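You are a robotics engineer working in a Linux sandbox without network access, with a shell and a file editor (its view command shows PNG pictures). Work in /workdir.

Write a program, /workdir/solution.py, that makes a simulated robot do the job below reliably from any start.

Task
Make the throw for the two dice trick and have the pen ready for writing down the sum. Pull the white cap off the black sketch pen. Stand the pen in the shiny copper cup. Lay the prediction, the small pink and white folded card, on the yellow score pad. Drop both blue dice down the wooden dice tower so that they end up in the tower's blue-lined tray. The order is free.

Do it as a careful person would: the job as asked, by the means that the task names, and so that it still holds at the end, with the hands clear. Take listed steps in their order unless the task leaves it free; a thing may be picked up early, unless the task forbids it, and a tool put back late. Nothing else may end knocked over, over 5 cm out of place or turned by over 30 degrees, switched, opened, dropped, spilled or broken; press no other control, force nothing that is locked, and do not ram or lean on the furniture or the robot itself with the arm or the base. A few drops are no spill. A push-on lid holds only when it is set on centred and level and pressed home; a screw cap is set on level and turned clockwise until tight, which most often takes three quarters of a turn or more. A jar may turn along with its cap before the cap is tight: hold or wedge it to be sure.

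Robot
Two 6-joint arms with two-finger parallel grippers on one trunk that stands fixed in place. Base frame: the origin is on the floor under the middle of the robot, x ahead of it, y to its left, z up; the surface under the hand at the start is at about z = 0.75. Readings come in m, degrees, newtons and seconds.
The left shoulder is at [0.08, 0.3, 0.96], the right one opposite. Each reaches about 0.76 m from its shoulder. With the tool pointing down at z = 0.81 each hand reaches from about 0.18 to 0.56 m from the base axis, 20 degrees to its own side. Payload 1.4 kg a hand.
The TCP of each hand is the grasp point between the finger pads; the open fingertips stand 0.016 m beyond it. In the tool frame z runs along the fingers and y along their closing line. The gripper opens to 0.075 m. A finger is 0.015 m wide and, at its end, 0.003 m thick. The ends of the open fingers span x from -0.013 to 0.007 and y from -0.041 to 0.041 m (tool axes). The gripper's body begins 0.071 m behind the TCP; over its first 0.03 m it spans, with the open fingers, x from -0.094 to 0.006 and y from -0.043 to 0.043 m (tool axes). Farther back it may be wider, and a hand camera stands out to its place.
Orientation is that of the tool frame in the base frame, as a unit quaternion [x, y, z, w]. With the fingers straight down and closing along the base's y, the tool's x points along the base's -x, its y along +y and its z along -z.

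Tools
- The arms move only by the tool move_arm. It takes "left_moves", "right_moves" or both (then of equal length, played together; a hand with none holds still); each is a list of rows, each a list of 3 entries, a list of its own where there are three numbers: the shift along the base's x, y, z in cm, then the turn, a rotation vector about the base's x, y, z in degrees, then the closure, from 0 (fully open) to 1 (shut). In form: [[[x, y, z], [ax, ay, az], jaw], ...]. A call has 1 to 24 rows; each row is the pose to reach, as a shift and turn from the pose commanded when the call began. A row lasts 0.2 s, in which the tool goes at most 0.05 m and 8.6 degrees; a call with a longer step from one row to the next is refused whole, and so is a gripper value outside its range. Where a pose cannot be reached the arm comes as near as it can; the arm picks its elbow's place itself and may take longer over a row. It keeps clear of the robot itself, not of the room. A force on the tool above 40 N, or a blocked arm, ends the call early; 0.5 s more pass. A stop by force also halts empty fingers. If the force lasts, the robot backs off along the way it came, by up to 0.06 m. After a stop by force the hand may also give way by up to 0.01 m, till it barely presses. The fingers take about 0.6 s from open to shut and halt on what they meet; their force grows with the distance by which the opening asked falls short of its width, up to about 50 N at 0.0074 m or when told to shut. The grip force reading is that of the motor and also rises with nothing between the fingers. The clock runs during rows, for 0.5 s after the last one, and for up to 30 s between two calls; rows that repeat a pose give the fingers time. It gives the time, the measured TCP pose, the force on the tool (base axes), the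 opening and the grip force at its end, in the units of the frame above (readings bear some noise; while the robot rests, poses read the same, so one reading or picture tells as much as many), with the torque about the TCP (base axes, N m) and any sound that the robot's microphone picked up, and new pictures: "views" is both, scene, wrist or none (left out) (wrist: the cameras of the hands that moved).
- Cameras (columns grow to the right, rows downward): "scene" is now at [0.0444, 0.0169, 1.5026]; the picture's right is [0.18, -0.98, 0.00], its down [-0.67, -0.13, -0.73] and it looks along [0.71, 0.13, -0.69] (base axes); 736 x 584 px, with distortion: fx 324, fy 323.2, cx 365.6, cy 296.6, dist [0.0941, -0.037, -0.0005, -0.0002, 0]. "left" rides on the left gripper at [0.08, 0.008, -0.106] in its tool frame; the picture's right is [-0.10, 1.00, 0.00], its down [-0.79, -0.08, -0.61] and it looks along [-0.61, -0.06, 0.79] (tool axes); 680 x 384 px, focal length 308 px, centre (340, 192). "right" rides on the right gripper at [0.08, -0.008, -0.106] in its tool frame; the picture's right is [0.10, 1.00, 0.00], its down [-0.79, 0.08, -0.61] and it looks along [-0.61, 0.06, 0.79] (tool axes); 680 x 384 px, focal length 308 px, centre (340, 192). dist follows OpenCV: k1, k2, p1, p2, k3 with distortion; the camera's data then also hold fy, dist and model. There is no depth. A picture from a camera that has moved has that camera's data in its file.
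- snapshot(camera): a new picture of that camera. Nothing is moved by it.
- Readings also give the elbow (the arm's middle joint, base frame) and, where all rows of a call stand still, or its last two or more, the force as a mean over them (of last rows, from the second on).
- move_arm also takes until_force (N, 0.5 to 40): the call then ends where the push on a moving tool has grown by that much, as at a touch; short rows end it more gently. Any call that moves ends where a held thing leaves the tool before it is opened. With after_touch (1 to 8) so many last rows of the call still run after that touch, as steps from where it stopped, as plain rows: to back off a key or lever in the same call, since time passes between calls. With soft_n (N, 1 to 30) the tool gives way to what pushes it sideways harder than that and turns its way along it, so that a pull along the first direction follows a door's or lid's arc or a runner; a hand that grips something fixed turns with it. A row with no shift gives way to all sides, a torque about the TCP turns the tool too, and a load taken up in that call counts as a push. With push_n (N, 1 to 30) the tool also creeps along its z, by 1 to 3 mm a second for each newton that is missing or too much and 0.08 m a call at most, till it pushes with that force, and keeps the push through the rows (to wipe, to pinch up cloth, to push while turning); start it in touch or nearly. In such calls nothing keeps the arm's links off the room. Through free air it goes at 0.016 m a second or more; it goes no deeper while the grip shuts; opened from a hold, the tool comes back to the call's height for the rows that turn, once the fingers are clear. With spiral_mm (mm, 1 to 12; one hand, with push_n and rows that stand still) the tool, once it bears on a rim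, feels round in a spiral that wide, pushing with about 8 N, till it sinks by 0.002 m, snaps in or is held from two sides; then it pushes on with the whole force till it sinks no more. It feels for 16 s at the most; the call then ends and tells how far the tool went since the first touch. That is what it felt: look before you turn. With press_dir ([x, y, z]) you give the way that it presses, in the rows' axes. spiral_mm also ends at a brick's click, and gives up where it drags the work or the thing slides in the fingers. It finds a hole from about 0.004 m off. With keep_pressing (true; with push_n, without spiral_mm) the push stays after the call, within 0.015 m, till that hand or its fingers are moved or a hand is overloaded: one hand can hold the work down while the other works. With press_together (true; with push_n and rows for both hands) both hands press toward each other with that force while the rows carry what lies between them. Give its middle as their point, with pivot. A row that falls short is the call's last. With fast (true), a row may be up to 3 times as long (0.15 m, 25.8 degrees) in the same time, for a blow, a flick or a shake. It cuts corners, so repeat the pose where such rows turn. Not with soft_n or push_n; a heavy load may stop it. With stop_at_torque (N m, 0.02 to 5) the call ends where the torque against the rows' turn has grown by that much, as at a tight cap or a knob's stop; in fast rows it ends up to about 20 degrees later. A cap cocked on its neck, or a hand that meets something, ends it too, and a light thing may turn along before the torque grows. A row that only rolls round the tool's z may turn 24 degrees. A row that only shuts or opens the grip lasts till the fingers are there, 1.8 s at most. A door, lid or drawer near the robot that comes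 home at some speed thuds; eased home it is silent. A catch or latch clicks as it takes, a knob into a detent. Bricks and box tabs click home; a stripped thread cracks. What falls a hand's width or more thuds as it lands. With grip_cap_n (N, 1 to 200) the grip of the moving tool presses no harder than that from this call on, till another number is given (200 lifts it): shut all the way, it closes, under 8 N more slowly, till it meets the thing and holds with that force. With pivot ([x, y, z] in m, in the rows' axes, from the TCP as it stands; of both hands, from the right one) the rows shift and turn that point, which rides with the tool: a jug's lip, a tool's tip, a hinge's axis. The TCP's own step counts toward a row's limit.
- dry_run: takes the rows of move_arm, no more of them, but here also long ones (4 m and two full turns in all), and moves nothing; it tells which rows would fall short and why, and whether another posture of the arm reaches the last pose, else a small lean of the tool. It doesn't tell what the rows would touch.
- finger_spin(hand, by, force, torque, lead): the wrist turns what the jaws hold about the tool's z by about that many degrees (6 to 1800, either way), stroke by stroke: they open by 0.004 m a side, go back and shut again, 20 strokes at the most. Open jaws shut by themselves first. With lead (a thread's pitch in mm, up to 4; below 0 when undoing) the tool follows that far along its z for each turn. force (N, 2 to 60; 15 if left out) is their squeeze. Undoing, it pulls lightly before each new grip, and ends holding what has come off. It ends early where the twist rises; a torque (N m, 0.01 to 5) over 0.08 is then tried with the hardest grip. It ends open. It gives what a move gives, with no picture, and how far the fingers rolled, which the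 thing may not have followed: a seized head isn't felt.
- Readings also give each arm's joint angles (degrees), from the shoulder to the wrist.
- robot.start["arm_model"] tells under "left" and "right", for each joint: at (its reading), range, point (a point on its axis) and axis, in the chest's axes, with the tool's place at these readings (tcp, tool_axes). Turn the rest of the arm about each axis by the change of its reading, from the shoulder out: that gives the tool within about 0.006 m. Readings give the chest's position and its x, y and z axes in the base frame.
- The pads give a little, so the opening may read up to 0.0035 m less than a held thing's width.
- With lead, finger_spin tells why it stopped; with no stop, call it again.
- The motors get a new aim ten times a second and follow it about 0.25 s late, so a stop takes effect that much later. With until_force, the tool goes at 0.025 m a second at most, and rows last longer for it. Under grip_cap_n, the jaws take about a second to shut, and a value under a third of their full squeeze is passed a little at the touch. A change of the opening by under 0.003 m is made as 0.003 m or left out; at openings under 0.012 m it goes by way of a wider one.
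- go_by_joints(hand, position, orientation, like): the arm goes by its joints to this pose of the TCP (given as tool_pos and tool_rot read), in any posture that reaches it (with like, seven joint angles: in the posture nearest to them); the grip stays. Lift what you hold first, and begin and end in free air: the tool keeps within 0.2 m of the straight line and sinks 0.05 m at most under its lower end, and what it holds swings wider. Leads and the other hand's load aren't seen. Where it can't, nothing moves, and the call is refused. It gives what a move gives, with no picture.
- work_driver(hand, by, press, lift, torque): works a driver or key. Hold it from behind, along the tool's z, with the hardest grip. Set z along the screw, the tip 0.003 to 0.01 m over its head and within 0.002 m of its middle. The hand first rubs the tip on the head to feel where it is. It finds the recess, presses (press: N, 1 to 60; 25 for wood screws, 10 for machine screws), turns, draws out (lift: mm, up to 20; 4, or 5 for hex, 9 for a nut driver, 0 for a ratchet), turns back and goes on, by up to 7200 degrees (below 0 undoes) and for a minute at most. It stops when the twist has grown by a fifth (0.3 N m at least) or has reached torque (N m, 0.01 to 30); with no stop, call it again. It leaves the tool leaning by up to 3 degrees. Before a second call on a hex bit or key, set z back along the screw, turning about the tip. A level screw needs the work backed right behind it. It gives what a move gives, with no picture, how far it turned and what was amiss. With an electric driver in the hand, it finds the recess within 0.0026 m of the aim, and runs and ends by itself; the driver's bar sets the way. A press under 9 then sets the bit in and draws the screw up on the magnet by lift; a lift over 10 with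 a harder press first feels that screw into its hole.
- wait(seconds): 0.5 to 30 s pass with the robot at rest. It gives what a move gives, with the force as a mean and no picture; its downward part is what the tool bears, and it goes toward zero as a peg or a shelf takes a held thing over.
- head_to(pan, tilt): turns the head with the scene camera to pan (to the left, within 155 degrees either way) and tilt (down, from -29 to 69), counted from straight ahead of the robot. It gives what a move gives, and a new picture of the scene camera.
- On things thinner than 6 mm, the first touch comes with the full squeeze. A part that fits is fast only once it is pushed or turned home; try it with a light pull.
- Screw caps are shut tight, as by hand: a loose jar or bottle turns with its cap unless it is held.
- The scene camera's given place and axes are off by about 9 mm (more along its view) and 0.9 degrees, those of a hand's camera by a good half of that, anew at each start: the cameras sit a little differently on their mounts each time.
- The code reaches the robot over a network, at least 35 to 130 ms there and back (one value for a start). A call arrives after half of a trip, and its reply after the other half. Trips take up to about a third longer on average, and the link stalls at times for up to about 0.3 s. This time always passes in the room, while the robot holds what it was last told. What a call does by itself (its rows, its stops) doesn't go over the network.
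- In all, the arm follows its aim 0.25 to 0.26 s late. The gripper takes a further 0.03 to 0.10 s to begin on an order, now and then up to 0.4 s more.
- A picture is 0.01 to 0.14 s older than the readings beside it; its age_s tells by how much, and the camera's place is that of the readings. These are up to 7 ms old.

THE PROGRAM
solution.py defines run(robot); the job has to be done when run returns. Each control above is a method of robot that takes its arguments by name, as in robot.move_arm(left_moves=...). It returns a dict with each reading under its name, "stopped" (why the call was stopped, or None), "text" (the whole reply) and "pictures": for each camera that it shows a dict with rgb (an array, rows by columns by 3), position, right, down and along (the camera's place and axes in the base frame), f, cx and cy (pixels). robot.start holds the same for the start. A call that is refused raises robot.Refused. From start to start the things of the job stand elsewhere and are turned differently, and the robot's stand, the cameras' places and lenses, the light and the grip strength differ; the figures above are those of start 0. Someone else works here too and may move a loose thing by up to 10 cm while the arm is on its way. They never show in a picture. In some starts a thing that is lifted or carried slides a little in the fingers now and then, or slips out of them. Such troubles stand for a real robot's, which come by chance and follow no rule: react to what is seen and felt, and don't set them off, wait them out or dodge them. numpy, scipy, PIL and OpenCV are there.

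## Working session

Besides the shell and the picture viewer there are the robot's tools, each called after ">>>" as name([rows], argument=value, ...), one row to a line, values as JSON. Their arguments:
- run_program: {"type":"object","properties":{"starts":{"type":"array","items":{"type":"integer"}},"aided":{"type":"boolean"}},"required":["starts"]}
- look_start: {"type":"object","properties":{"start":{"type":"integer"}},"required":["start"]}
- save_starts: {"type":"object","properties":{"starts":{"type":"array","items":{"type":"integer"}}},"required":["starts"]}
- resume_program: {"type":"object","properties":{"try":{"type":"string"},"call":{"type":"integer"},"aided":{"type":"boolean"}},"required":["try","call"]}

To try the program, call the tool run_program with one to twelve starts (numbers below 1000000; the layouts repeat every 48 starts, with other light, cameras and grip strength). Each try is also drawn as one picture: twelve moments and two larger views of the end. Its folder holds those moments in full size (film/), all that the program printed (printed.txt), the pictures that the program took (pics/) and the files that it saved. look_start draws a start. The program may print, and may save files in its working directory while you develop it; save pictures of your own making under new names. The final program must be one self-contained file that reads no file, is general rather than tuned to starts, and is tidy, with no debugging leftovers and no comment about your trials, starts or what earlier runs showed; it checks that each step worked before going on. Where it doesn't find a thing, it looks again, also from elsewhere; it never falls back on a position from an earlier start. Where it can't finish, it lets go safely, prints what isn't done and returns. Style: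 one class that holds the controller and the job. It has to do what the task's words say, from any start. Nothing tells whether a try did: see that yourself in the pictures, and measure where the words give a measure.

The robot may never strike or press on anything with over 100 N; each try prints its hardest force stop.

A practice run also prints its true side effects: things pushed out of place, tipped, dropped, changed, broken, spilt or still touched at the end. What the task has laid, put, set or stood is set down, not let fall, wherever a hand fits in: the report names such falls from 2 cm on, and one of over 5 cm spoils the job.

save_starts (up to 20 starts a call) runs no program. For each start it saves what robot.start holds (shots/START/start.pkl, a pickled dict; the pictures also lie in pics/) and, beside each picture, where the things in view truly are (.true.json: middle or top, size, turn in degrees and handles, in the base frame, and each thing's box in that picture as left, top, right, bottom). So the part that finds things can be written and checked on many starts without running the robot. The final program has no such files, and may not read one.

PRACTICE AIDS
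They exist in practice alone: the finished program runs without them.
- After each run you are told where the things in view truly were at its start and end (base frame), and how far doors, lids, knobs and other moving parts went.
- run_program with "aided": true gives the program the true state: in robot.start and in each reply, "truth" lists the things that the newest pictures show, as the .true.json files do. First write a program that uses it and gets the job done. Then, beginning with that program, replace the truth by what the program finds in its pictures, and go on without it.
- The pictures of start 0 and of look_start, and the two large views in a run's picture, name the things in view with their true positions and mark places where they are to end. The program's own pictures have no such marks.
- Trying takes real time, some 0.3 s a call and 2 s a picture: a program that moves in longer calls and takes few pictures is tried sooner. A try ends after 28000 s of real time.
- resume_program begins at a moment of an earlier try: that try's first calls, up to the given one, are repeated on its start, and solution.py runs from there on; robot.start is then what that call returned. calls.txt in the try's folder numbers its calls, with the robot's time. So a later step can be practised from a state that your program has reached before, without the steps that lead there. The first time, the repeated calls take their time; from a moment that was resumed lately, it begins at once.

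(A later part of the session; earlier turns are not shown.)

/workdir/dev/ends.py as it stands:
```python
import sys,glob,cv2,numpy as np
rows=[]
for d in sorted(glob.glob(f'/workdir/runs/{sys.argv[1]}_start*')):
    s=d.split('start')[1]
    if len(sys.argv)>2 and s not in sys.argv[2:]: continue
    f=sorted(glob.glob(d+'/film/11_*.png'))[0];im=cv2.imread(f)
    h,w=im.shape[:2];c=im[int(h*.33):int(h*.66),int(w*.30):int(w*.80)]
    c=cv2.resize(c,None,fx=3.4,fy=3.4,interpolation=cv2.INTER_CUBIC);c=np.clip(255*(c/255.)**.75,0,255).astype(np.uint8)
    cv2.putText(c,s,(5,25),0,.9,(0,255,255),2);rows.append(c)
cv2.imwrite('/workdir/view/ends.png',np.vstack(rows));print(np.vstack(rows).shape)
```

>>> run_program(starts=[33618,33619,33620,33621,33622,33623,33624,33625,33626,33627])

```text
start 33618: the program ran to its end; ended at 595 s after 201 calls; force stops 0; side effects: none; picture: runs/058_start33618/film.png
truly, at the start (base frame, m): black sketch pen middle [0.445, 0.094, 0.755], turned -85.0 degrees; folded card middle [0.569, 0.329, 0.75], turned -149.0 degrees; score pad middle [0.609, 0.18, 0.754], turned -149.0 degrees; blue die middle [0.5, 0.002, 0.759], turned 143.0 degrees; dice tower middle [0.609, -0.184, 0.865], turned -78.0 degrees; blue die middle [0.711, -0.037, 0.759], turned 153.0 degrees; conjuring cup middle [0.415, 0.241, 0.79], turned 13.0 degrees; pen cap middle [0.44, 0.151, 0.755], turned -85.0 degrees; folded card leaf middle [0.566, 0.336, 0.764], turned to 0.3 degrees (shut -50.0, open 120.0); dice drawer middle [0.529, 0.55, 0.643], slid to 0.0 (shut 0.0, open 0.3); paper drawer middle [0.529, -0.55, 0.643], slid to 0.0 (shut 0.0, open 0.3); white die middle [0.635, 0.645, 0.758], turned -40.0 degrees
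truly, at the end (base frame, m): black sketch pen middle [0.413, 0.241, 0.818], turned -122.0 degrees; folded card middle [0.618, 0.175, 0.758], turned -136.0 degrees; score pad middle [0.609, 0.18, 0.754], turned -149.0 degrees; blue die middle [0.525, -0.192, 0.765], turned 9.0 degrees; dice tower middle [0.609, -0.184, 0.865], turned -78.0 degrees; blue die middle [0.507, -0.241, 0.765], turned 91.0 degrees; dice tray middle [0.445, 0.735, 0.769], turned -88.0 degrees; conjuring cup middle [0.415, 0.241, 0.79], turned 12.0 degrees
truly, parts that move: folded card leaf turns from -50 (shut) to 120 (open) degrees: 0.3 at the start, 0.3 to 3.8 on the way, 0.4 at the end; dice drawer slides from 0 (shut) to 300 (open) mm: 0 at the start, 0 to 0 on the way, 0 at the end; paper drawer slides from 0 (shut) to 300 (open) mm: 0 at the start, 0 to 0 on the way, 0 at the end; number nine tile turns from 0 (shut) to 118 (open) degrees: -0 at the start, -0 to -0 on the way, -0 at the end; number eight tile turns from 0 (shut) to 118 (open) degrees: -0 at the start, -0 to -0 on the way, -0 at the end; card box flap turns from 0 (shut) to 90 (open) degrees: 37 at the start, 37 to 37 on the way, 37 at the end; card box tongue turns from 0 (shut) to 95 (open) degrees: -7 at the start, -7 to -7 on the way, -7 at the end
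Done: both dice down the tower, into its tray
Done: the tower in its place
Done: the card on the pad
Done: the cap off the pen and the pen in the cup

start 33619: the program ran to its end; ended at 720 s after 250 calls; force stops 0; side effects: none; picture: runs/058_start33619/film.png
truly, at the start (base frame, m): black sketch pen middle [0.345, 0.144, 0.755], turned -85.0 degrees; copper cup top [0.344, 0.302, 0.754], turned 24.0 degrees; folded card middle [0.414, 0.184, 0.75], turned -135.0 degrees; score pad middle [0.549, 0.27, 0.754], turned 8.0 degrees; blue die middle [0.436, 0.105, 0.759], turned 169.0 degrees; dice tower middle [0.537, -0.219, 0.865], turned -174.0 degrees; blue die middle [0.52, 0.061, 0.759], turned 127.0 degrees; conjuring cup middle [0.344, 0.302, 0.79], turned 24.0 degrees; folded card leaf middle [0.409, 0.189, 0.764], turned to 0.3 degrees (shut -50.0, open 120.0); pen cap middle [0.34, 0.201, 0.755], turned -85.0 degrees; paper drawer middle [0.429, -0.5, 0.643], slid to 0.0 (shut 0.0, open 0.3)
truly, at the end (base frame, m): black sketch pen middle [0.343, 0.302, 0.818], turned -124.0 degrees; folded card middle [0.539, 0.264, 0.758], turned 69.0 degrees; score pad middle [0.549, 0.27, 0.754], turned 8.0 degrees; blue die middle [0.492, -0.111, 0.765], turned 37.0 degrees; dice tower middle [0.537, -0.219, 0.865], turned -174.0 degrees; blue die middle [0.536, -0.168, 0.765], turned 63.0 degrees; conjuring cup middle [0.344, 0.302, 0.79], turned 24.0 degrees; dice tray middle [0.345, 0.785, 0.769], turned -88.0 degrees; dice drawer middle [0.429, 0.6, 0.643], slid to 0.0 (shut 0.0, open 0.3); coin middle [0.46, -0.75, 0.751], turned -90.0 degrees; paper drawer middle [0.429, -0.5, 0.643], slid to 0.0 (shut 0.0, open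 0.3); coin middle [0.485, -0.722, 0.751], turned -10.0 degrees; white die middle [0.5, 0.75, 0.758], turned -78.0 degrees; white die middle [0.535, 0.695, 0.758], turned -40.0 degrees; coin middle [0.472, -0.782, 0.751], turned -50.0 degrees
truly, parts that move: folded card leaf turns from -50 (shut) to 120 (open) degrees: 0.3 at the start, -1.2 to 1 on the way, 1 at the end; paper drawer slides from 0 (shut) to 300 (open) mm: 0 at the start, 0 to 0 on the way, 0 at the end; dice drawer slides from 0 (shut) to 300 (open) mm: 0 at the start, 0 to 0 on the way, 0 at the end; card box tongue turns from 0 (shut) to 95 (open) degrees: -7 at the start, -7 to -7 on the way, -7 at the end; card box flap turns from 0 (shut) to 90 (open) degrees: 37 at the start, 37 to 37 on the way, 37 at the end; card box right tab turns from 90 (shut) to 95 (open) degrees: 80 at the start, 80 to 80 on the way, 80 at the end; number nine tile turns from 0 (shut) to 118 (open) degrees: -0 at the start, -0 to -0 on the way, -0 at the end
Setback: the card is not where it was seen
Setback: the cap hasn't come off in the hand
Done: both dice down the tower, into its tray
Done: the tower in its place
Done: the card on the pad
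Done: the cap off the pen and the pen in the cup

start 33620: the program did not end by itself; ended at 358 s after 138 calls; force stops 0; side effects: none; picture: runs/058_start33620/film.png
truly, at the start (base frame, m): black sketch pen middle [0.345, 0.144, 0.755], turned -85.0 degrees; folded card middle [0.477, 0.399, 0.75], turned 174.0 degrees; score pad middle [0.58, 0.138, 0.754], turned -133.0 degrees; blue die middle [0.482, -0.067, 0.759], turned 178.0 degrees; dice tower middle [0.533, -0.295, 0.865], turned -138.0 degrees; blue die middle [0.676, 0.005, 0.759], turned -83.0 degrees; conjuring cup middle [0.275, 0.246, 0.79], turned 102.0 degrees; pen cap middle [0.34, 0.201, 0.755], turned -85.0 degrees; folded card leaf middle [0.478, 0.406, 0.764], turned to 0.3 degrees (shut -50.0, open 120.0); paper drawer middle [0.429, -0.5, 0.643], slid to 0.0 (shut 0.0, open 0.3); card box tongue middle [0.794, -0.186, 0.769], turned to -7.0 degrees (shut 0.0, open 95.0); card box flap middle [0.793, -0.185, 0.758], turned to 37.0 degrees (shut 0.0, open 90.0)
truly, at the end (base frame, m): black sketch pen middle [0.345, 0.144, 0.755], turned -85.0 degrees; copper cup top [0.275, 0.246, 0.754], turned 102.0 degrees; folded card middle [0.559, 0.139, 0.758], turned 98.0 degrees; score pad middle [0.58, 0.138, 0.754], turned -133.0 degrees; dice tower middle [0.533, -0.295, 0.865], turned -138.0 degrees; pen cap middle [0.34, 0.201, 0.755], turned -85.0 degrees; conjuring cup middle [0.275, 0.246, 0.79], turned 102.0 degrees; folded card leaf middle [0.567, 0.14, 0.772], turned to 0.8 degrees (shut -50.0, open 120.0); dice tray middle [0.345, 0.785, 0.769], turned -88.0 degrees; dice drawer middle [0.429, 0.6, 0.643], slid to 0.0 (shut 0.0, open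 0.3); white die middle [0.5, 0.75, 0.758], turned -78.0 degrees; white die middle [0.535, 0.695, 0.758], turned -40.0 degrees
truly, parts that move: folded card leaf turns from -50 (shut) to 120 (open) degrees: 0.3 at the start, 0.3 to 4.5 on the way, 0.8 at the end; paper drawer slides from 0 (shut) to 300 (open) mm: 0 at the start, 0 to 0 on the way, 0 at the end; card box tongue turns from 0 (shut) to 95 (open) degrees: -7 at the start, -7 to -7 on the way, -7 at the end; card box flap turns from 0 (shut) to 90 (open) degrees: 37 at the start, 37 to 37 on the way, 37 at the end; dice drawer slides from 0 (shut) to 300 (open) mm: 0 at the start, 0 to 0 on the way, 0 at the end; card box right tab turns from 90 (shut) to 95 (open) degrees: 80 at the start, 80 to 80 on the way, 80 at the end; dice cage turns from 0 (shut) to 180 (open) degrees: 0 at the start, 0 to 0 on the way, 0 at the end; number nine tile turns from 0 (shut) to 118 (open) degrees: -0 at the start, -0 to -0 on the way, -0 at the end

start 33621: the program ran to its end; ended at 793 s after 251 calls; force stops 0; side effects: none; picture: runs/058_start33621/film.png
truly, at the start (base frame, m): black sketch pen middle [0.445, 0.094, 0.755], turned -85.0 degrees; copper cup top [0.492, 0.246, 0.754], turned 10.0 degrees; folded card middle [0.595, 0.367, 0.75], turned 120.0 degrees; score pad middle [0.596, 0.048, 0.754], turned -39.0 degrees; blue die middle [0.581, -0.091, 0.759], turned -101.0 degrees; dice tower middle [0.667, -0.31, 0.865], turned 169.0 degrees; blue die middle [0.716, -0.061, 0.759], turned 56.0 degrees; conjuring cup middle [0.492, 0.246, 0.79], turned 10.0 degrees; pen cap middle [0.44, 0.151, 0.755], turned -85.0 degrees; folded card leaf middle [0.602, 0.371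, 0.764], turned to 0.3 degrees (shut -50.0, open 120.0); paper drawer middle [0.529, -0.55, 0.643], slid to 0.0 (shut 0.0, open 0.3); dice drawer middle [0.529, 0.55, 0.643], slid to 0.0 (shut 0.0, open 0.3); white die middle [0.635, 0.645, 0.758], turned -40.0 degrees
truly, at the end (base frame, m): black sketch pen middle [0.491, 0.247, 0.818], turned -119.0 degrees; copper cup top [0.492, 0.246, 0.754], turned 10.0 degrees; folded card middle [0.593, 0.031, 0.758], turned -168.0 degrees; score pad middle [0.596, 0.048, 0.754], turned -39.0 degrees; blue die middle [0.649, -0.21, 0.765], turned 73.0 degrees; dice tower middle [0.667, -0.302, 0.865], turned 169.0 degrees; blue die middle [0.673, -0.207, 0.765], turned -107.0 degrees; dice tray middle [0.445, 0.735, 0.769], turned -88.0 degrees
truly, parts that move: folded card leaf turns from -50 (shut) to 120 (open) degrees: 0.3 at the start, 0.3 to 2.8 on the way, 0.8 at the end; paper drawer slides from 0 (shut) to 300 (open) mm: 0 at the start, 0 to 0 on the way, 0 at the end; dice drawer slides from 0 (shut) to 300 (open) mm: 0 at the start, 0 to 0 on the way, 0 at the end; card box tongue turns from 0 (shut) to 95 (open) degrees: -7 at the start, -7 to -7 on the way, -7 at the end; card box flap turns from 0 (shut) to 90 (open) degrees: 37 at the start, 37 to 37 on the way, 37 at the end; card box right tab turns from 90 (shut) to 95 (open) degrees: 80 at the start, 80 to 80 on the way, 80 at the end; number nine tile turns from 0 (shut) to 118 (open) degrees: -0 at the start, -0 to -0 on the way, -0 at the end; number eight tile turns from 0 (shut) to 118 (open) degrees: -0 at the start, -0 to -0 on the way, -0 at the end
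Done: both dice down the tower, into its tray
Done: the tower in its place
Done: the card on the pad
Done: the cap off the pen and the pen in the cup

start 33622: the program ran to its end; ended at 496 s after 183 calls; force stops 0; side effects: none; picture: runs/058_start33622/film.png
truly, at the start (base frame, m): black sketch pen middle [0.345, 0.094, 0.755], turned -85.0 degrees; copper cup top [0.423, 0.313, 0.754], turned -172.0 degrees; folded card middle [0.459, 0.177, 0.75], turned -168.0 degrees; score pad middle [0.614, 0.241, 0.754], turned -126.0 degrees; blue die middle [0.388, -0.031, 0.759], turned 93.0 degrees; dice tower middle [0.56, -0.3, 0.865], turned 6.0 degrees; blue die middle [0.539, -0.098, 0.759], turned 153.0 degrees; conjuring cup middle [0.423, 0.313, 0.79], turned -172.0 degrees; folded card leaf middle [0.458, 0.184, 0.764], turned to 0.3 degrees (shut -50.0, open 120.0); pen cap middle [0.34, 0.151, 0.755], turned -85.0 degrees; card box right tab middle [0.774, -0.256, 0.76], turned to 80.0 degrees (shut 90.0, open 95.0); card box tongue middle [0.794, -0.236, 0.769], turned to -7.0 degrees (shut 0.0, open 95.0); card box flap middle [0.793, -0.235, 0.758], turned to 37.0 degrees (shut 0.0, open 90.0); card box middle [0.824, -0.277, 0.76], turned -144.0 degrees
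truly, at the end (base frame, m): black sketch pen middle [0.42, 0.31, 0.818], turned -98.0 degrees; folded card middle [0.599, 0.238, 0.758], turned 115.0 degrees; score pad middle [0.614, 0.241, 0.754], turned -126.0 degrees; blue die middle [0.545, -0.388, 0.765], turned 65.0 degrees; dice tower middle [0.56, -0.3, 0.865], turned 6.0 degrees; blue die middle [0.551, -0.412, 0.765], turned -141.0 degrees; dice tray middle [0.345, 0.735, 0.769], turned -88.0 degrees; conjuring cup middle [0.423, 0.313, 0.79], turned -172.0 degrees; dice drawer middle [0.429, 0.55, 0.643], slid to 0.0 (shut 0.0, open 0.3); paper drawer middle [0.429, -0.55, 0.643], slid to 0.0 (shut 0.0, open 0.3); white die middle [0.5, 0.7, 0.758], turned -78.0 degrees; white die middle [0.535, 0.645, 0.758], turned -40.0 degrees; coin middle [0.46, -0.8, 0.751], turned -90.0 degrees; coin middle [0.485, -0.772, 0.751], turned -10.0 degrees
truly, parts that move: folded card leaf turns from -50 (shut) to 120 (open) degrees: 0.3 at the start, 0.3 to 4.1 on the way, 0.8 at the end; card box right tab turns from 90 (shut) to 95 (open) degrees: 80 at the start, 80 to 80 on the way, 80 at the end; card box tongue turns from 0 (shut) to 95 (open) degrees: -7 at the start, -7 to -7 on the way, -7 at the end; card box flap turns from 0 (shut) to 90 (open) degrees: 37 at the start, 37 to 37 on the way, 37 at the end; paper drawer slides from 0 (shut) to 300 (open) mm: 0 at the start, 0 to 0 on the way, 0 at the end; dice drawer slides from 0 (shut) to 300 (open) mm: 0 at the start, 0 to 0 on the way, 0 at the end; dice cage turns from 0 (shut) to 180 (open) degrees: 0 at the start, 0 to 0 on the way, 0 at the end; number nine tile turns from 0 (shut) to 118 (open) degrees: -0 at the start, -0 to -0 on the way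, -0 at the end
Done: both dice down the tower, into its tray
Done: the tower in its place
Done: the card on the pad
Done: the cap off the pen and the pen in the cup

start 33623: the program ran to its end; ended at 740 s after 233 calls; force stops 0; side effects: none; picture: runs/058_start33623/film.png
truly, at the start (base frame, m): black sketch pen middle [0.445, 0.094, 0.755], turned -85.0 degrees; folded card middle [0.56, 0.214, 0.75], turned -59.0 degrees; score pad middle [0.727, 0.138, 0.754], turned -64.0 degrees; blue die middle [0.523, 0.093, 0.759], turned 160.0 degrees; dice tower middle [0.712, -0.231, 0.865], turned 103.0 degrees; blue die middle [0.674, -0.043, 0.759], turned -135.0 degrees; conjuring cup middle [0.429, 0.264, 0.79], turned 3.0 degrees; pen cap middle [0.44, 0.151, 0.755], turned -85.0 degrees; folded card leaf middle [0.553, 0.211, 0.764], turned to 0.3 degrees (shut -50.0, open 120.0); dice drawer middle [0.529, 0.55, 0.643], slid to 0.0 (shut 0.0, open 0.3); paper drawer middle [0.529, -0.55, 0.643], slid to 0.0 (shut 0.0, open 0.3); white die middle [0.635, 0.645, 0.758], turned -40.0 degrees
truly, at the end (base frame, m): black sketch pen middle [0.428, 0.265, 0.818], turned -120.0 degrees; folded card middle [0.725, 0.145, 0.758], turned -15.0 degrees; score pad middle [0.727, 0.138, 0.754], turned -64.0 degrees; blue die middle [0.764, -0.182, 0.765], turned -168.0 degrees; dice tower middle [0.71, -0.224, 0.865], turned 104.0 degrees; dice tray middle [0.445, 0.735, 0.769], turned -88.0 degrees; conjuring cup middle [0.429, 0.264, 0.79], turned 3.0 degrees
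truly, parts that move: folded card leaf turns from -50 (shut) to 120 (open) degrees: 0.3 at the start, 0.3 to 2.7 on the way, 0.8 at the end; dice drawer slides from 0 (shut) to 300 (open) mm: 0 at the start, 0 to 0 on the way, 0 at the end; paper drawer slides from 0 (shut) to 300 (open) mm: 0 at the start, 0 to 0 on the way, 0 at the end; card box tongue turns from 0 (shut) to 95 (open) degrees: -7 at the start, -7 to -7 on the way, -7 at the end; number nine tile turns from 0 (shut) to 118 (open) degrees: -0 at the start, -0 to -0 on the way, -0 at the end; card box flap turns from 0 (shut) to 90 (open) degrees: 37 at the start, 37 to 37 on the way, 37 at the end; card box right tab turns from 90 (shut) to 95 (open) degrees: 80 at the start, 80 to 80 on the way, 80 at the end
Done: both dice down the tower, into its tray
Done: the tower in its place
Done: the card on the pad
Done: the cap off the pen and the pen in the cup

start 33624: the program ran to its end; ended at 518 s after 188 calls; force stops 0; side effects: none; picture: runs/058_start33624/film.png
truly, at the start (base frame, m): black sketch pen middle [0.395, 0.144, 0.755], turned -85.0 degrees; copper cup top [0.517, 0.209, 0.754], turned 113.0 degrees; folded card middle [0.5, 0.383, 0.75], turned 9.0 degrees; score pad middle [0.662, 0.063, 0.754], turned 7.0 degrees; blue die middle [0.543, 0.051, 0.759], turned -75.0 degrees; dice tower middle [0.577, -0.282, 0.865], turned -42.0 degrees; blue die middle [0.567, -0.09, 0.759], turned 59.0 degrees; pen cap middle [0.39, 0.201, 0.755], turned -85.0 degrees; folded card leaf middle [0.501, 0.375, 0.764], turned to 0.3 degrees (shut -50.0, open 120.0); conjuring cup middle [0.517, 0.209, 0.79], turned 113.0 degrees; paper drawer middle [0.479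, -0.5, 0.643], slid to 0.0 (shut 0.0, open 0.3); dice drawer middle [0.479, 0.6, 0.643], slid to 0.0 (shut 0.0, open 0.3)
truly, at the end (base frame, m): black sketch pen middle [0.517, 0.214, 0.818], turned 101.0 degrees; copper cup top [0.517, 0.209, 0.754], turned 113.0 degrees; folded card middle [0.668, 0.064, 0.758], turned -13.0 degrees; score pad middle [0.662, 0.063, 0.754], turned 7.0 degrees; blue die middle [0.544, -0.315, 0.765], turned -55.0 degrees; dice tower middle [0.577, -0.282, 0.865], turned -42.0 degrees; blue die middle [0.583, -0.257, 0.765], turned -99.0 degrees; dice tray middle [0.395, 0.785, 0.769], turned -88.0 degrees; paper drawer middle [0.479, -0.5, 0.643], slid to 0.0 (shut 0.0, open 0.3); coin middle [0.51, -0.75, 0.751], turned -90.0 degrees
truly, parts that move: folded card leaf turns from -50 (shut) to 120 (open) degrees: 0.3 at the start, -1.8 to 3.3 on the way, 0.5 at the end; paper drawer slides from 0 (shut) to 300 (open) mm: 0 at the start, 0 to 0 on the way, 0 at the end; dice drawer slides from 0 (shut) to 300 (open) mm: 0 at the start, 0 to 0 on the way, 0 at the end; card box tongue turns from 0 (shut) to 95 (open) degrees: -7 at the start, -7 to -7 on the way, -7 at the end; card box flap turns from 0 (shut) to 90 (open) degrees: 37 at the start, 37 to 37 on the way, 37 at the end; card box right tab turns from 90 (shut) to 95 (open) degrees: 80 at the start, 80 to 80 on the way, 80 at the end; dice cage turns from 0 (shut) to 180 (open) degrees: 0 at the start, 0 to 0 on the way, 0 at the end
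Done: both dice down the tower, into its tray
Done: the tower in its place
Done: the card on the pad
Done: the cap off the pen and the pen in the cup

start 33625: the program ran to its end; ended at 671 s after 209 calls; force stops 0; side effects: none; picture: runs/058_start33625/film.png
truly, at the start (base frame, m): black sketch pen middle [0.395, 0.044, 0.755], turned -85.0 degrees; copper cup top [0.488, 0.069, 0.754], turned 10.0 degrees; folded card middle [0.498, 0.251, 0.75], turned 175.0 degrees; score pad middle [0.701, 0.105, 0.754], turned -168.0 degrees; blue die middle [0.414, -0.044, 0.759], turned 164.0 degrees; dice tower middle [0.638, -0.293, 0.865], turned 6.0 degrees; blue die middle [0.633, -0.106, 0.759], turned -141.0 degrees; folded card leaf middle [0.498, 0.258, 0.764], turned to 0.3 degrees (shut -50.0, open 120.0); pen cap middle [0.39, 0.101, 0.755], turned -85.0 degrees; conjuring cup middle [0.488, 0.069, 0.79], turned 10.0 degrees; dice drawer middle [0.479, 0.5, 0.643], slid to 0.0 (shut 0.0, open 0.3); white die middle [0.585, 0.595, 0.758], turned -40.0 degrees; paper drawer middle [0.479, -0.6, 0.643], slid to 0.0 (shut 0.0, open 0.3); white die middle [0.55, 0.65, 0.758], turned -78.0 degrees; dice tray middle [0.395, 0.685, 0.769], turned -88.0 degrees; white die middle [0.615, 0.65, 0.758], turned -110.0 degrees
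truly, at the end (base frame, m): black sketch pen middle [0.465, 0.06, 0.815], turned -144.0 degrees; folded card middle [0.7, 0.106, 0.758], turned 160.0 degrees; score pad middle [0.701, 0.105, 0.754], turned -168.0 degrees; blue die middle [0.647, -0.398, 0.765], turned 24.0 degrees; dice tower middle [0.631, -0.288, 0.865], turned 7.0 degrees; blue die middle [0.613, -0.338, 0.765], turned -89.0 degrees; dice tray middle [0.395, 0.685, 0.769], turned -88.0 degrees
truly, parts that move: folded card leaf turns from -50 (shut) to 120 (open) degrees: 0.3 at the start, 0.3 to 3.9 on the way, 0.8 at the end; dice drawer slides from 0 (shut) to 300 (open) mm: 0 at the start, 0 to 0 on the way, 0 at the end; paper drawer slides from 0 (shut) to 300 (open) mm: 0 at the start, 0 to 0 on the way, 0 at the end; card box tongue turns from 0 (shut) to 95 (open) degrees: -7 at the start, -7 to -7 on the way, -7 at the end; card box flap turns from 0 (shut) to 90 (open) degrees: 37 at the start, 37 to 37 on the way, 37 at the end; card box right tab turns from 90 (shut) to 95 (open) degrees: 80 at the start, 80 to 80 on the way, 80 at the end; number nine tile turns from 0 (shut) to 118 (open) degrees: -0 at the start, -0 to -0 on the way, -0 at the end; number eight tile turns from 0 (shut) to 118 (open) degrees: -0 at the start, -0 to -0 on the way, -0 at the end
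Done: both dice down the tower, into its tray
Done: the tower in its place
Done: the card on the pad
Done: the cap off the pen and the pen in the cup

start 33626: the program ran to its end; ended at 516 s after 180 calls; force stops 0; side effects: none; picture: runs/058_start33626/film.png
truly, at the start (base frame, m): black sketch pen middle [0.395, 0.094, 0.755], turned -85.0 degrees; copper cup top [0.352, 0.289, 0.754], turned 113.0 degrees; folded card middle [0.462, 0.349, 0.75], turned 11.0 degrees; score pad middle [0.602, 0.085, 0.754], turned 77.0 degrees; blue die middle [0.467, 0.001, 0.759], turned 142.0 degrees; dice tower middle [0.582, -0.299, 0.865], turned -15.0 degrees; blue die middle [0.556, -0.106, 0.759], turned -79.0 degrees; conjuring cup middle [0.352, 0.289, 0.79], turned 113.0 degrees; folded card leaf middle [0.463, 0.342, 0.764], turned to 0.3 degrees (shut -50.0, open 120.0); pen cap middle [0.39, 0.151, 0.755], turned -85.0 degrees; dice drawer middle [0.479, 0.55, 0.643], slid to 0.0 (shut 0.0, open 0.3); paper drawer middle [0.479, -0.55, 0.643], slid to 0.0 (shut 0.0, open 0.3); white die middle [0.585, 0.645, 0.758], turned -40.0 degrees; white die middle [0.55, 0.7, 0.758], turned -78.0 degrees
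truly, at the end (base frame, m): black sketch pen middle [0.352, 0.291, 0.818], turned -119.0 degrees; folded card middle [0.616, 0.092, 0.758], turned -1.0 degrees; score pad middle [0.602, 0.085, 0.754], turned 77.0 degrees; blue die middle [0.557, -0.393, 0.765], turned -57.0 degrees; dice tower middle [0.582, -0.299, 0.865], turned -15.0 degrees; blue die middle [0.567, -0.37, 0.765], turned -111.0 degrees; dice tray middle [0.395, 0.735, 0.769], turned -88.0 degrees; conjuring cup middle [0.352, 0.289, 0.79], turned 113.0 degrees
truly, parts that move: folded card leaf turns from -50 (shut) to 120 (open) degrees: 0.3 at the start, -11.3 to 2.5 on the way, 0.9 at the end; dice drawer slides from 0 (shut) to 300 (open) mm: 0 at the start, 0 to 0 on the way, 0 at the end; paper drawer slides from 0 (shut) to 300 (open) mm: 0 at the start, 0 to 0 on the way, 0 at the end; card box tongue turns from 0 (shut) to 95 (open) degrees: -7 at the start, -7 to -7 on the way, -7 at the end; card box flap turns from 0 (shut) to 90 (open) degrees: 37 at the start, 37 to 37 on the way, 37 at the end; dice cage turns from 0 (shut) to 180 (open) degrees: 0 at the start, 0 to 0 on the way, 0 at the end
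Done: both dice down the tower, into its tray
Done: the tower in its place
Done: the card on the pad
Done: the cap off the pen and the pen in the cup

start 33627: the program ran to its end; ended at 542 s after 194 calls; force stops 0; side effects: none; picture: runs/058_start33627/film.png
truly, at the start (base frame, m): black sketch pen middle [0.345, 0.094, 0.755], turned -85.0 degrees; copper cup top [0.364, 0.27, 0.754], turned 171.0 degrees; folded card middle [0.442, 0.356, 0.75], turned 20.0 degrees; score pad middle [0.579, 0.11, 0.754], turned -55.0 degrees; blue die middle [0.412, -0.007, 0.759], turned 68.0 degrees; dice tower middle [0.539, -0.219, 0.865], turned 39.0 degrees; blue die middle [0.591, -0.042, 0.759], turned 8.0 degrees; conjuring cup middle [0.364, 0.27, 0.79], turned 171.0 degrees; folded card leaf middle [0.444, 0.349, 0.764], turned to 0.3 degrees (shut -50.0, open 120.0); pen cap middle [0.34, 0.151, 0.755], turned -85.0 degrees; dice drawer middle [0.429, 0.55, 0.643], slid to 0.0 (shut 0.0, open 0.3); white die middle [0.535, 0.645, 0.758], turned -40.0 degrees; card box tongue middle [0.794, -0.236, 0.769], turned to -7.0 degrees (shut 0.0, open 95.0); card box flap middle [0.793, -0.235, 0.758], turned to 37.0 degrees (shut 0.0, open 90.0); card box middle [0.824, -0.277, 0.76], turned -144.0 degrees
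truly, at the end (base frame, m): black sketch pen middle [0.372, 0.292, 0.814], turned -118.0 degrees; folded card middle [0.576, 0.119, 0.758], turned 6.0 degrees; score pad middle [0.579, 0.11, 0.754], turned -56.0 degrees; dice tower middle [0.539, -0.219, 0.865], turned 39.0 degrees; dice tray middle [0.345, 0.735, 0.769], turned -88.0 degrees; conjuring cup middle [0.364, 0.27, 0.79], turned 171.0 degrees; paper drawer middle [0.429, -0.55, 0.643], slid to 0.0 (shut 0.0, open 0.3); dice drawer middle [0.429, 0.55, 0.643], slid to 0.0 (shut 0.0, open 0.3); coin middle [0.46, -0.8, 0.751], turned -90.0 degrees; coin middle [0.485, -0.772, 0.751], turned -10.0 degrees; white die middle [0.5, 0.7, 0.758], turned -78.0 degrees; white die middle [0.535, 0.645, 0.758], turned -40.0 degrees
truly, parts that move: folded card leaf turns from -50 (shut) to 120 (open) degrees: 0.3 at the start, 0.3 to 2.2 on the way, 0.7 at the end; dice drawer slides from 0 (shut) to 300 (open) mm: 0 at the start, 0 to 0 on the way, 0 at the end; card box tongue turns from 0 (shut) to 95 (open) degrees: -7 at the start, -7 to -7 on the way, -7 at the end; card box flap turns from 0 (shut) to 90 (open) degrees: 37 at the start, 37 to 37 on the way, 37 at the end; paper drawer slides from 0 (shut) to 300 (open) mm: 0 at the start, 0 to 0 on the way, 0 at the end; dice cage turns from 0 (shut) to 180 (open) degrees: 0 at the start, 0 to 0 on the way, 0 at the end; number nine tile turns from 0 (shut) to 118 (open) degrees: -0 at the start, -0 to -0 on the way, -0 at the end; card box right tab turns from 90 (shut) to 95 (open) degrees: 80 at the start, 80 to 80 on the way, 80 at the end
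Done: both dice down the tower, into its tray
Done: the tower in its place
Done: the card on the pad
Done: the cap off the pen and the pen in the cup
```

```bash
cd /workdir/runs/058_start33620; ls -la; cat printed.txt | tail -30; tail -8 calls.txt | cut -c1-400; free -m; nproc; dmesg 2>/dev/null | tail -20; cat /sys/fs/cgroup/memory.max /sys/fs/cgroup/memory.events /sys/fs/cgroup/memory.peak 2>/dev/null
```

```text
total 1464
drwxr-xr-x   4 agent agent    4096 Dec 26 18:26 .
drwxr-xr-x 260 agent agent   12288 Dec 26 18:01 ..
-rw-r--r--   1 agent agent    2753 Jan  1  1970 calls.txt
drwxr-xr-x   2 agent agent    4096 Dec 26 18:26 film
-rw-r--r--   1 agent agent 1370307 Jan  1  1970 film.png
drwxr-xr-x   2 agent agent    4096 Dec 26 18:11 pics
-rw-r--r--   1 agent agent       0 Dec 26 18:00 printed.txt
-rw-r--r--   1 agent agent   96008 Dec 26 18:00 solution.py
131 346.2 s move_arm
132 349.6 s move_arm
133 350.6 s move_arm
134 351.1 s snapshot
135 355.1 s move_arm
136 356.6 s move_arm
137 357.6 s move_arm
138 357.7 s snapshot
               total        used        free      shared  buff/cache   available
Mem:            3984         369        3380          13         478        3615
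Swap:              0           0           0
2
```

```bash
cd /workdir; python3 dev/ends.py 058 33623 33627 33620 2>&1 | tail -3; ls -la --time-style=full-iso runs/058_start33620/pics | tail -5; ls -la --time-style=full-iso runs/058_start33622/pics | tail -2;  ls -la --time-style=full-iso runs/058_start33622/pics | head -5
```

```text
(1347, 1088, 3)
-rw-r--r-- 1 agent agent 621652 1970-01-01 00:00:00.000000000 +0000 157_scene.png
-rw-r--r-- 1 agent agent    202 1970-01-01 00:00:00.000000000 +0000 160_right.json
-rw-r--r-- 1 agent agent 316392 1970-01-01 00:00:00.000000000 +0000 160_right.png
-rw-r--r-- 1 agent agent    274 1970-01-01 00:00:00.000000000 +0000 161_scene.json
-rw-r--r-- 1 agent agent 622252 1970-01-01 00:00:00.000000000 +0000 161_scene.png
-rw-r--r-- 1 agent agent    269 1970-01-01 00:00:00.000000000 +0000 209_scene.json
-rw-r--r-- 1 agent agent 658220 1970-01-01 00:00:00.000000000 +0000 209_scene.png
total 28436
drwxr-xr-x 2 agent agent   4096 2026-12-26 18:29:16.709903942 +0000 .
drwxr-xr-x 4 agent agent   4096 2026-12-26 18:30:04.201901809 +0000 ..
-rw-r--r-- 1 agent agent    198 1970-01-01 00:00:00.000000000 +0000 000_left.json
-rw-r--r-- 1 agent agent 329759 1970-01-01 00:00:00.000000000 +0000 000_left.png
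```

View /workdir/view/ends.png

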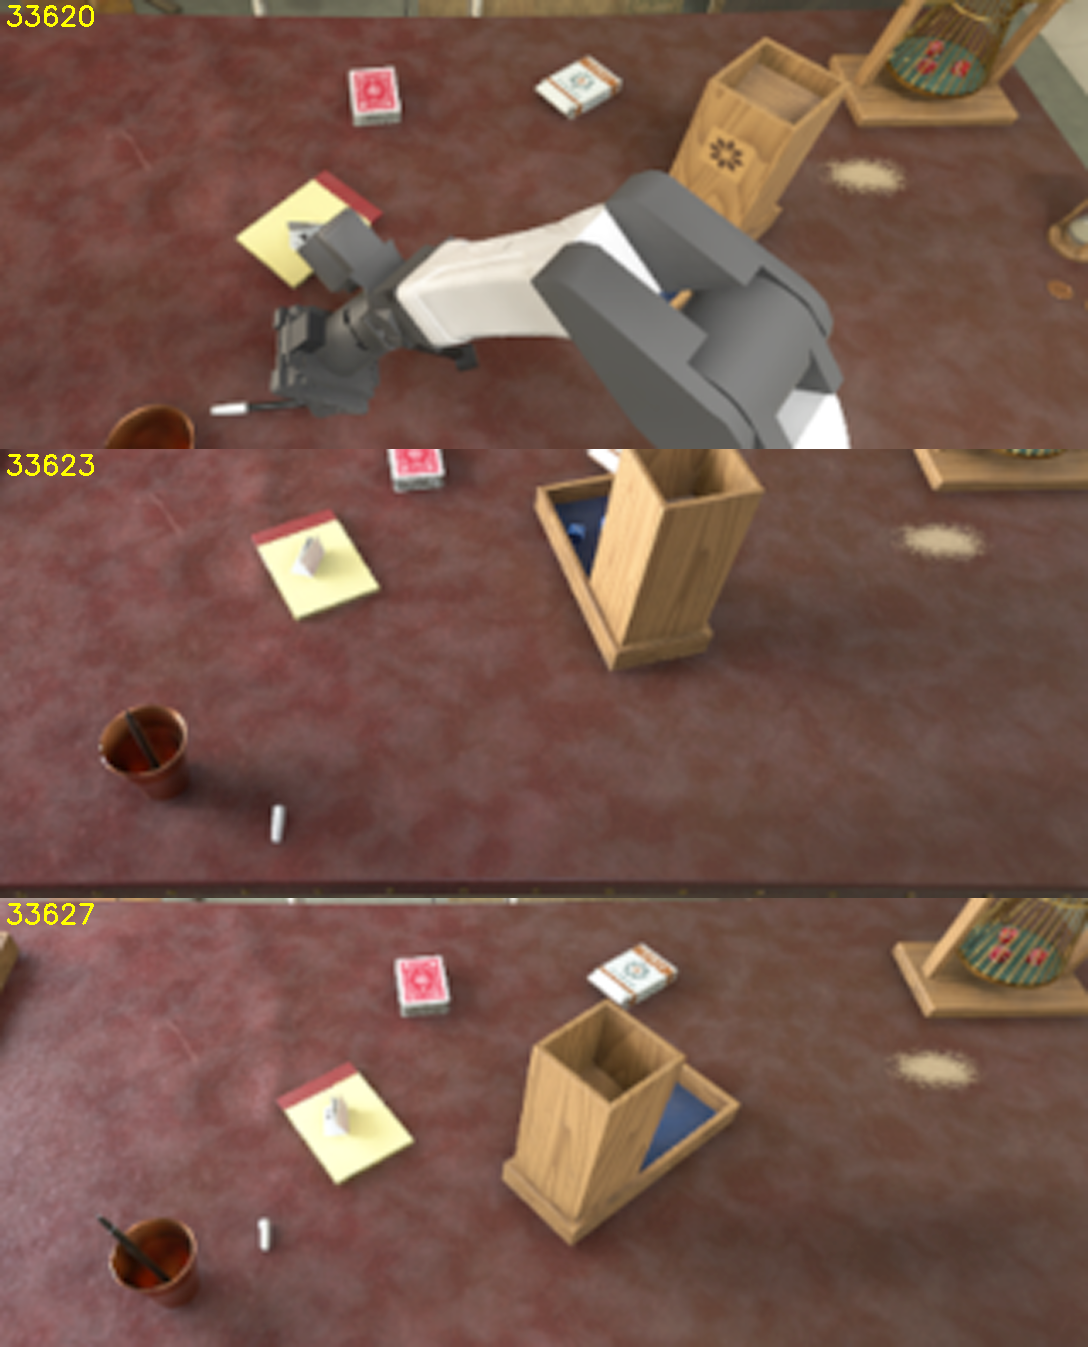

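```bash
cd /workdir; cat dev/mock.py | head -150; cat dev/v.py | head -40
```

```text
"""usage: mock.py seed0 seed1 [mode] ; kinematic mock with stubbed vision. mode: m=moves, s=slips, v=verbose"""
exec(open('/workdir/dev/t_find.py').read().split("if __name__")[0])
exec(open('/workdir/dev/rec.py').read())
import io,contextlib
START=pickle.load(open('/workdir/shots/1/start.pkl','rb'))
WID={'die':.017,'card':.008,'pen':.0067,'barrel':.0067,'cap':.0086}
class Mock:
    class Refused(Exception): pass
    def __init__(s,layout,rng,mode):
        s.start=START;s.rng=rng;s.mode=mode;s.t=0;s.log=[0];s.hits=Counter();s.notes=[]
        s.q={h:np.delete(np.array(START[h+'_joint angles'],float),2) for h in HANDS};s.cmd={h:forward(h,s.q[h]) for h in HANDS}
        s.w={h:.075 for h in HANDS};s.P={k:tplaces(layout,k)[0] for k in('tower','cup','pad','pen','card')}
        s.P['a die'],s.P['b die']=tplaces(layout,'die');s.H={};s.got=Counter();s.moves=2*('m' in mode);s.slips=1*('s' in mode)
    def reading(s,stopped=None):
        r={'stopped':stopped,'text':'','pictures':START['pictures'],'time':s.t};s.log.append(0)
        for h in HANDS: r[h+'_joint angles']=np.insert(s.q[h],2,0);r[h+'_width']=s.w[h];r[h+'_force']=0
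        return r
    def wait(s,seconds): s.t+=seconds;return s.reading()
    def land(s,h):
        n,g=s.H.pop(h);p=chain(forward(h,s.q[h]),undo(g))
        if any(m==n for m,_ in s.H.values()): return
        m=middle_of(n,p);k=n.split()[-1]
        if k=='die' and m[2]>.955 and abs(placed(undo(s.P['tower']),m)[:2]-[0,SHAFT_MIDDLE]).max()<.035: s.got['tower']+=1
        elif k=='card' and length((m-s.P['pad'][0])[:2])<.04: s.got['pad']+=1
        elif k=='barrel' and p[1][2,0]>.8 and length((m-s.P['cup'][0])[:2])<.03: s.got['cup']+=1
        else:
            if p[0][2]>.77: s.notes.append(f'fall {n} {p[0][2]-.75:.2f}')
            hd=heading_of(p[1][:,0]);q=lying(m-rot_z(hd)@kind_of(n).mark.mean(0),hd);s.P[n]=q
            if p[0][2]>.79: s.displace(n,.03,.1)
    def displace(s,n,a,b):
        for _ in range(200):
            old=s.P[n];m=middle_of(n,old)+s.rng.uniform(a,b)*rot_z(s.rng.uniform(0,360))[:,0];hd=heading_of(old[1][:,0])+s.rng.uniform(-35,35)
            q=lying(m-rot_z(hd)@kind_of(n).mark.mean(0),hd);pts=np.vstack(body_of(n,q)+[middle_of(n,q)[None]])
            if .3<m[0] and range_from(hands_by_range(m)[0],m)<.72 and abs(m[1])<.47 and all(solid_distance(so,pts).min()>.015 for o in s.P if o!=n for so in bounds(o,s.P[o])):
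                s.P[n]=q;s.notes.append(f'moved {n} {m[:2].round(2)}');return
    def move_arm(s,left_moves=None,right_moves=None,views=None):
        h='left' if left_moves else 'right';rows=left_moves or right_moves;p0,a0=s.cmd[h];assert 0<len(rows)<=24
        prev=s.cmd[h];s.t+=.5
        for sh,tu,j in rows:
            c=(p0+np.array(sh)/100,rot_vector(np.array(tu,float))@a0);s.t+=.2
            if length(c[0]-prev[0])>.05 or length(turn_between(prev[1],c[1]))>8.6: raise s.Refused('step')
            prev=s.cmd[h]=c;aim=inverse(h,*c)
            if aim is None: s.hits['unreach']+=1;continue
            before=forward(h,s.q[h]);s.q[h]=np.clip(s.q[h],aim-JOINT_FRICTION,aim+JOINT_FRICTION);pose=forward(h,s.q[h])
            tip=placed(pose,PINCH);want=.075*(1-j)
            if want>.02 and h in s.H: s.land(h)
            if j==1 and s.w[h]>.02:
                held={n:chain(forward(o,s.q[o]),undo(g)) for o,(n,g) in s.H.items()}
                for n,p in {**s.P,**held}.items():
                    if n.split()[-1] in WID and min(solid_distance(so,tip[None])[0] for so in bounds(n,p))<.006:
                        s.P.pop(n,None);g=chain(undo(p),pose)
                        if n=='pen' and n in held: s.H['right']=('barrel',s.H['right'][1]);n,g='cap',chain(undo(CAP_SEAT),g)
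                        s.H[h]=(n,g);break
            s.w[h]=WID[s.H[h][0].split()[-1]] if h in s.H else want
            sp=arm_spheres(h,s.q[h],hand_spheres(s.w[h],s.d.mount(h)));o=HANDS[h=='left']
            for n,p in list(s.P.items()):
                gap=min((solid_distance(so,sp[:,:3])-sp[:,3]).min() for so in bounds(n,p))
                if n.endswith('die') and j==1 and h not in s.H and gap<.004: s.P[n]=(p[0]+(pose[0]-before[0])*[1,1,0],p[1])
                elif gap<-.002 and not(n=='card' and s.w[h]>.02): s.hits[f"{n}#{len(s.log)}"]+=1
                if s.moves and n!='tower' and length(tip-middle_of(n,p))<.09 and pose[0][2]<before[0][2]-.003 and s.rng.random()<.05 and length((tip-middle_of(n,p))[:2])<.06: s.moves-=1;s.displace(n,.07,.1)
            so=arm_spheres(o,s.q[o],hand_spheres(s.w[o],s.d.mount(o)))
            if (cdist(sp[:,:3],so[:,:3])-sp[:,3:]-so[:,3]).min()<0: s.hits['partner']+=1
            if (sp[:,2]-sp[:,3]).min()<.742: s.hits['table']+=1
            if s.slips and h in s.H and pose[0][2]>.79 and s.rng.random()<.008: s.slips-=1;s.land(h);s.w[h]=0;return s.reading('left the tool')
        return s.reading()
class Stub(DiceTrick):
    def prepare(s):
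        s.robot.d=s
        for h in HANDS: s.drive(h,[solve(h,np.array([0.27,0.3*SIDE[h],0.93]),tool_axes(0)),PARKED])
        s.clutter=np.zeros(MAP_SHAPE,bool);s.room=None
    def look(s,h,calibrate=True): s.send(h,[s.aim[h]]*2);return {}
    def look_ahead(s): return {}
    def truth(s,n):
        P=s.robot.P
        if n in DICE:
            c=[p for k,p in P.items() if k.endswith('die') and not any(o in DICE and o!=n and length(q[0]-p[0])<.012 for o,q in s.places.items())]
            return min(c,key=lambda p:length(p[0]-s.places[n][0]) if n in s.places else 0,default=None)
        return P.get(n) or (P.get('pen') if n=='barrel' else None)
    def without_others(s,n,v): return []
    def locate(s,n,views,turns=0):
        p=s.truth(n)
        if p is not None: s.places[n]=(p[0]+s.robot.rng.normal(0,.0007,3)*[1,1,0],p[1])
        return p is not None
    def is_faint(s,n,v,sharpness,least): return True
    def anchor(s,h): s.aim[h]=s.read_joints(h);s.robot.cmd[h]=forward(h,s.aim[h])
    def survey(s):
        for h in HANDS: s.park(h)
        s.places={}
        for n in("tower","cup","pad",*DICE,*(["pen"] if s.capped else ["barrel","cap"]),"card"): s.locate(n,[])
        taken=np.zeros(MAP_SHAPE,bool);P=map_points(np.argwhere(~taken))+0.001*UP
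        for so in s.obstacles(): taken|=(solid_distance(so,P)<0.002).reshape(MAP_SHAPE)
        taken|=((P[:,0]<.27)|(P[:,0]>.85)|(abs(P[:,1])>.5)).reshape(MAP_SHAPE);s.room=map_distance(taken);return {}
    def dice_in_tray(s,v): return [],1.5*s.robot.got["tower"]
    def share_covered(s,v): return s.robot.got['pad']
    def standing_likeness(s,v): return s.robot.got['cup']
    def refit_held(s,*a,**k): return 0
def fit_place(n,v,m,h): return 0,M.P.get('pen') or lying(m,0)
def likeness(*a): return float('pen' in M.P)
if __name__=='__main__':
  mode=(sys.argv+[''])[3]
  for seed in range(int(sys.argv[1]),int(sys.argv[2])):
    M=Mock(seed%20,np.random.default_rng(seed),mode);d=Stub(M);out=io.StringIO()
    if 'v' in mode: instrument(d,M,sys.stdout)
    with contextlib.redirect_stdout(out): d.run()
    ok=[M.got[k] for k in('tower','pad','cup')]==[2,1,1];S=Counter(l[9:] for l in out.getvalue().splitlines() if l.startswith('Setb'))
    if not ok or M.hits or 'q' not in mode: print(seed,'ok' if ok else 'FAIL',f'{M.t:.0f}s',dict(M.hits) or '',dict(S) or '',*M.notes,flush=True)
"""usage: v.py run call[:colour[:thing]] ... ; shows pictures with models; importable"""
exec(open('/workdir/dev/load.py').read().split('RUNS=')[0]);exec('def undist'+open('/workdir/dev/load.py').read().split('def undist')[1])
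def RUN(run):
    run=os.path.basename(glob.glob(f'/workdir/runs/{run}*')[0]);return LOG(run),pickle.load(open(f'/workdir/runs/{run}/views.pkl','rb'))
def VIEW(L,V,c,cam=None):
    v=[v for v in V if v['call']==c and cam in(None,v['cam'])][0];p=L[c][2]['pictures'][v['cam']];z=2 if v['cam']=='scene' else 1
    w=make_view(p,z);w.update(v);w['valid']=np.unpackbits(v['valid'])[:w['red'].size].reshape(w['red'].shape).astype(np.float32);w['rgb']=undist(p,z);return w
def things(w):
    return {**w['places'],**{n:chain(w['poses'][h],undo(g)) for h,(n,g) in w['held'].items()}}
def draw(w,col=None,focus=None,models=True,zoom=1):
    im=bgr(w) if not col else cv2.cvtColor((np.clip(colour(w,col),0,1)*255).astype(np.uint8),cv2.COLOR_GRAY2BGR)
    im=cv2.resize(im,None,fx=zoom,fy=zoom,interpolation=cv2.INTER_CUBIC)
    if models:
        cv2.drawContours(im,cv2.findContours(cv2.resize(w['valid'],None,fx=zoom,fy=zoom).astype(np.uint8),cv2.RETR_LIST,cv2.CHAIN_APPROX_SIMPLE)[0],-1,(255,128,0),1)
        for n,p in things(w).items():
            for so in body_of(n,p):
                if ((so-w['at'])@w['axes'][2]).min()>0.01: cv2.polylines(im,[cv2.convexHull(((project(w,so)+.5)*zoom).astype(np.int32))],True,(0,255,0),1)
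    if focus or w['cam']=='scene':
        c=project(w,middle_of(focus,things(w)[focus]) if focus else np.array([.5,.05,.78]));im=crop(im,c*zoom,680,384)
    cv2.putText(im,f"{w['call']} {w['cam']}",(5,15),0,.5,(0,255,255));return im
def tr(r,names):
    return [(t['name'][-8:],t.get('centre'),t.get('yaw'),t.get('tilt'),t.get('now')) for t in r.get('truth',[]) if any(n in t['name'] for n in names)]
if __name__=='__main__':
    L,V=RUN(sys.argv[1]);ims=[]
    for a in sys.argv[2:]:
        a=(a.split(':')+['','',''])[:4];ims.append(draw(VIEW(L,V,int(a[0])),a[1].strip('-'),a[2].replace('_',' '),a[1]!='-',float(a[3] or 1)))
    montage(ims,'view/a.png',2)
```

```bash
cd /workdir; for s in 33623 33627; do echo $s; ls runs/058_start$s/pics | grep png | tr '\n' ' '; echo; done
```

```text
33623
000_left.png 000_right.png 000_scene.png 004_scene.png 005_scene.png 008_left.png 010_left.png 017_right.png 019_right.png 022_scene.png 026_right.png 028_scene.png 034_right.png 036_scene.png 049_right.png 051_scene.png 055_scene.png 058_left.png 059_scene.png 065_right.png 067_scene.png 070_right.png 071_scene.png 077_right.png 078_scene.png 081_right.png 082_scene.png 100_scene.png 104_right.png 105_scene.png 108_right.png 109_scene.png 113_right.png 114_scene.png 119_right.png 120_scene.png 123_right.png 124_scene.png 141_scene.png 145_right.png 146_scene.png 150_right.png 151_scene.png 162_right.png 163_scene.png 165_scene.png 168_left.png 169_scene.png 172_left.png 173_scene.png 176_left.png 177_scene.png 182_left.png 183_scene.png 188_left.png 189_scene.png 195_scene.png 197_left.png 198_scene.png 203_right.png 204_scene.png 209_right.png 210_scene.png 215_right.png 218_left.png 223_right.png 226_left.png 234_left.png 243_left.png 253_left.png 254_scene.png 257_left.png 258_scene.png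 264_scene.png 
33627
000_left.png 000_right.png 000_scene.png 004_scene.png 005_scene.png 008_left.png 010_left.png 017_right.png 020_right.png 023_scene.png 027_right.png 029_scene.png 037_left.png 038_scene.png 041_left.png 042_scene.png 048_left.png 049_scene.png 056_left.png 058_scene.png 076_scene.png 080_right.png 081_scene.png 088_left.png 089_scene.png 094_left.png 095_scene.png 102_left.png 103_scene.png 109_left.png 111_scene.png 127_scene.png 130_right.png 134_left.png 135_scene.png 138_left.png 139_scene.png 144_left.png 145_scene.png 150_left.png 151_scene.png 155_left.png 156_scene.png 161_scene.png 163_left.png 164_scene.png 169_right.png 170_scene.png 173_right.png 174_scene.png 180_right.png 184_left.png 193_left.png 202_left.png 212_left.png 213_scene.png 216_left.png 217_scene.png 223_scene.png 
```

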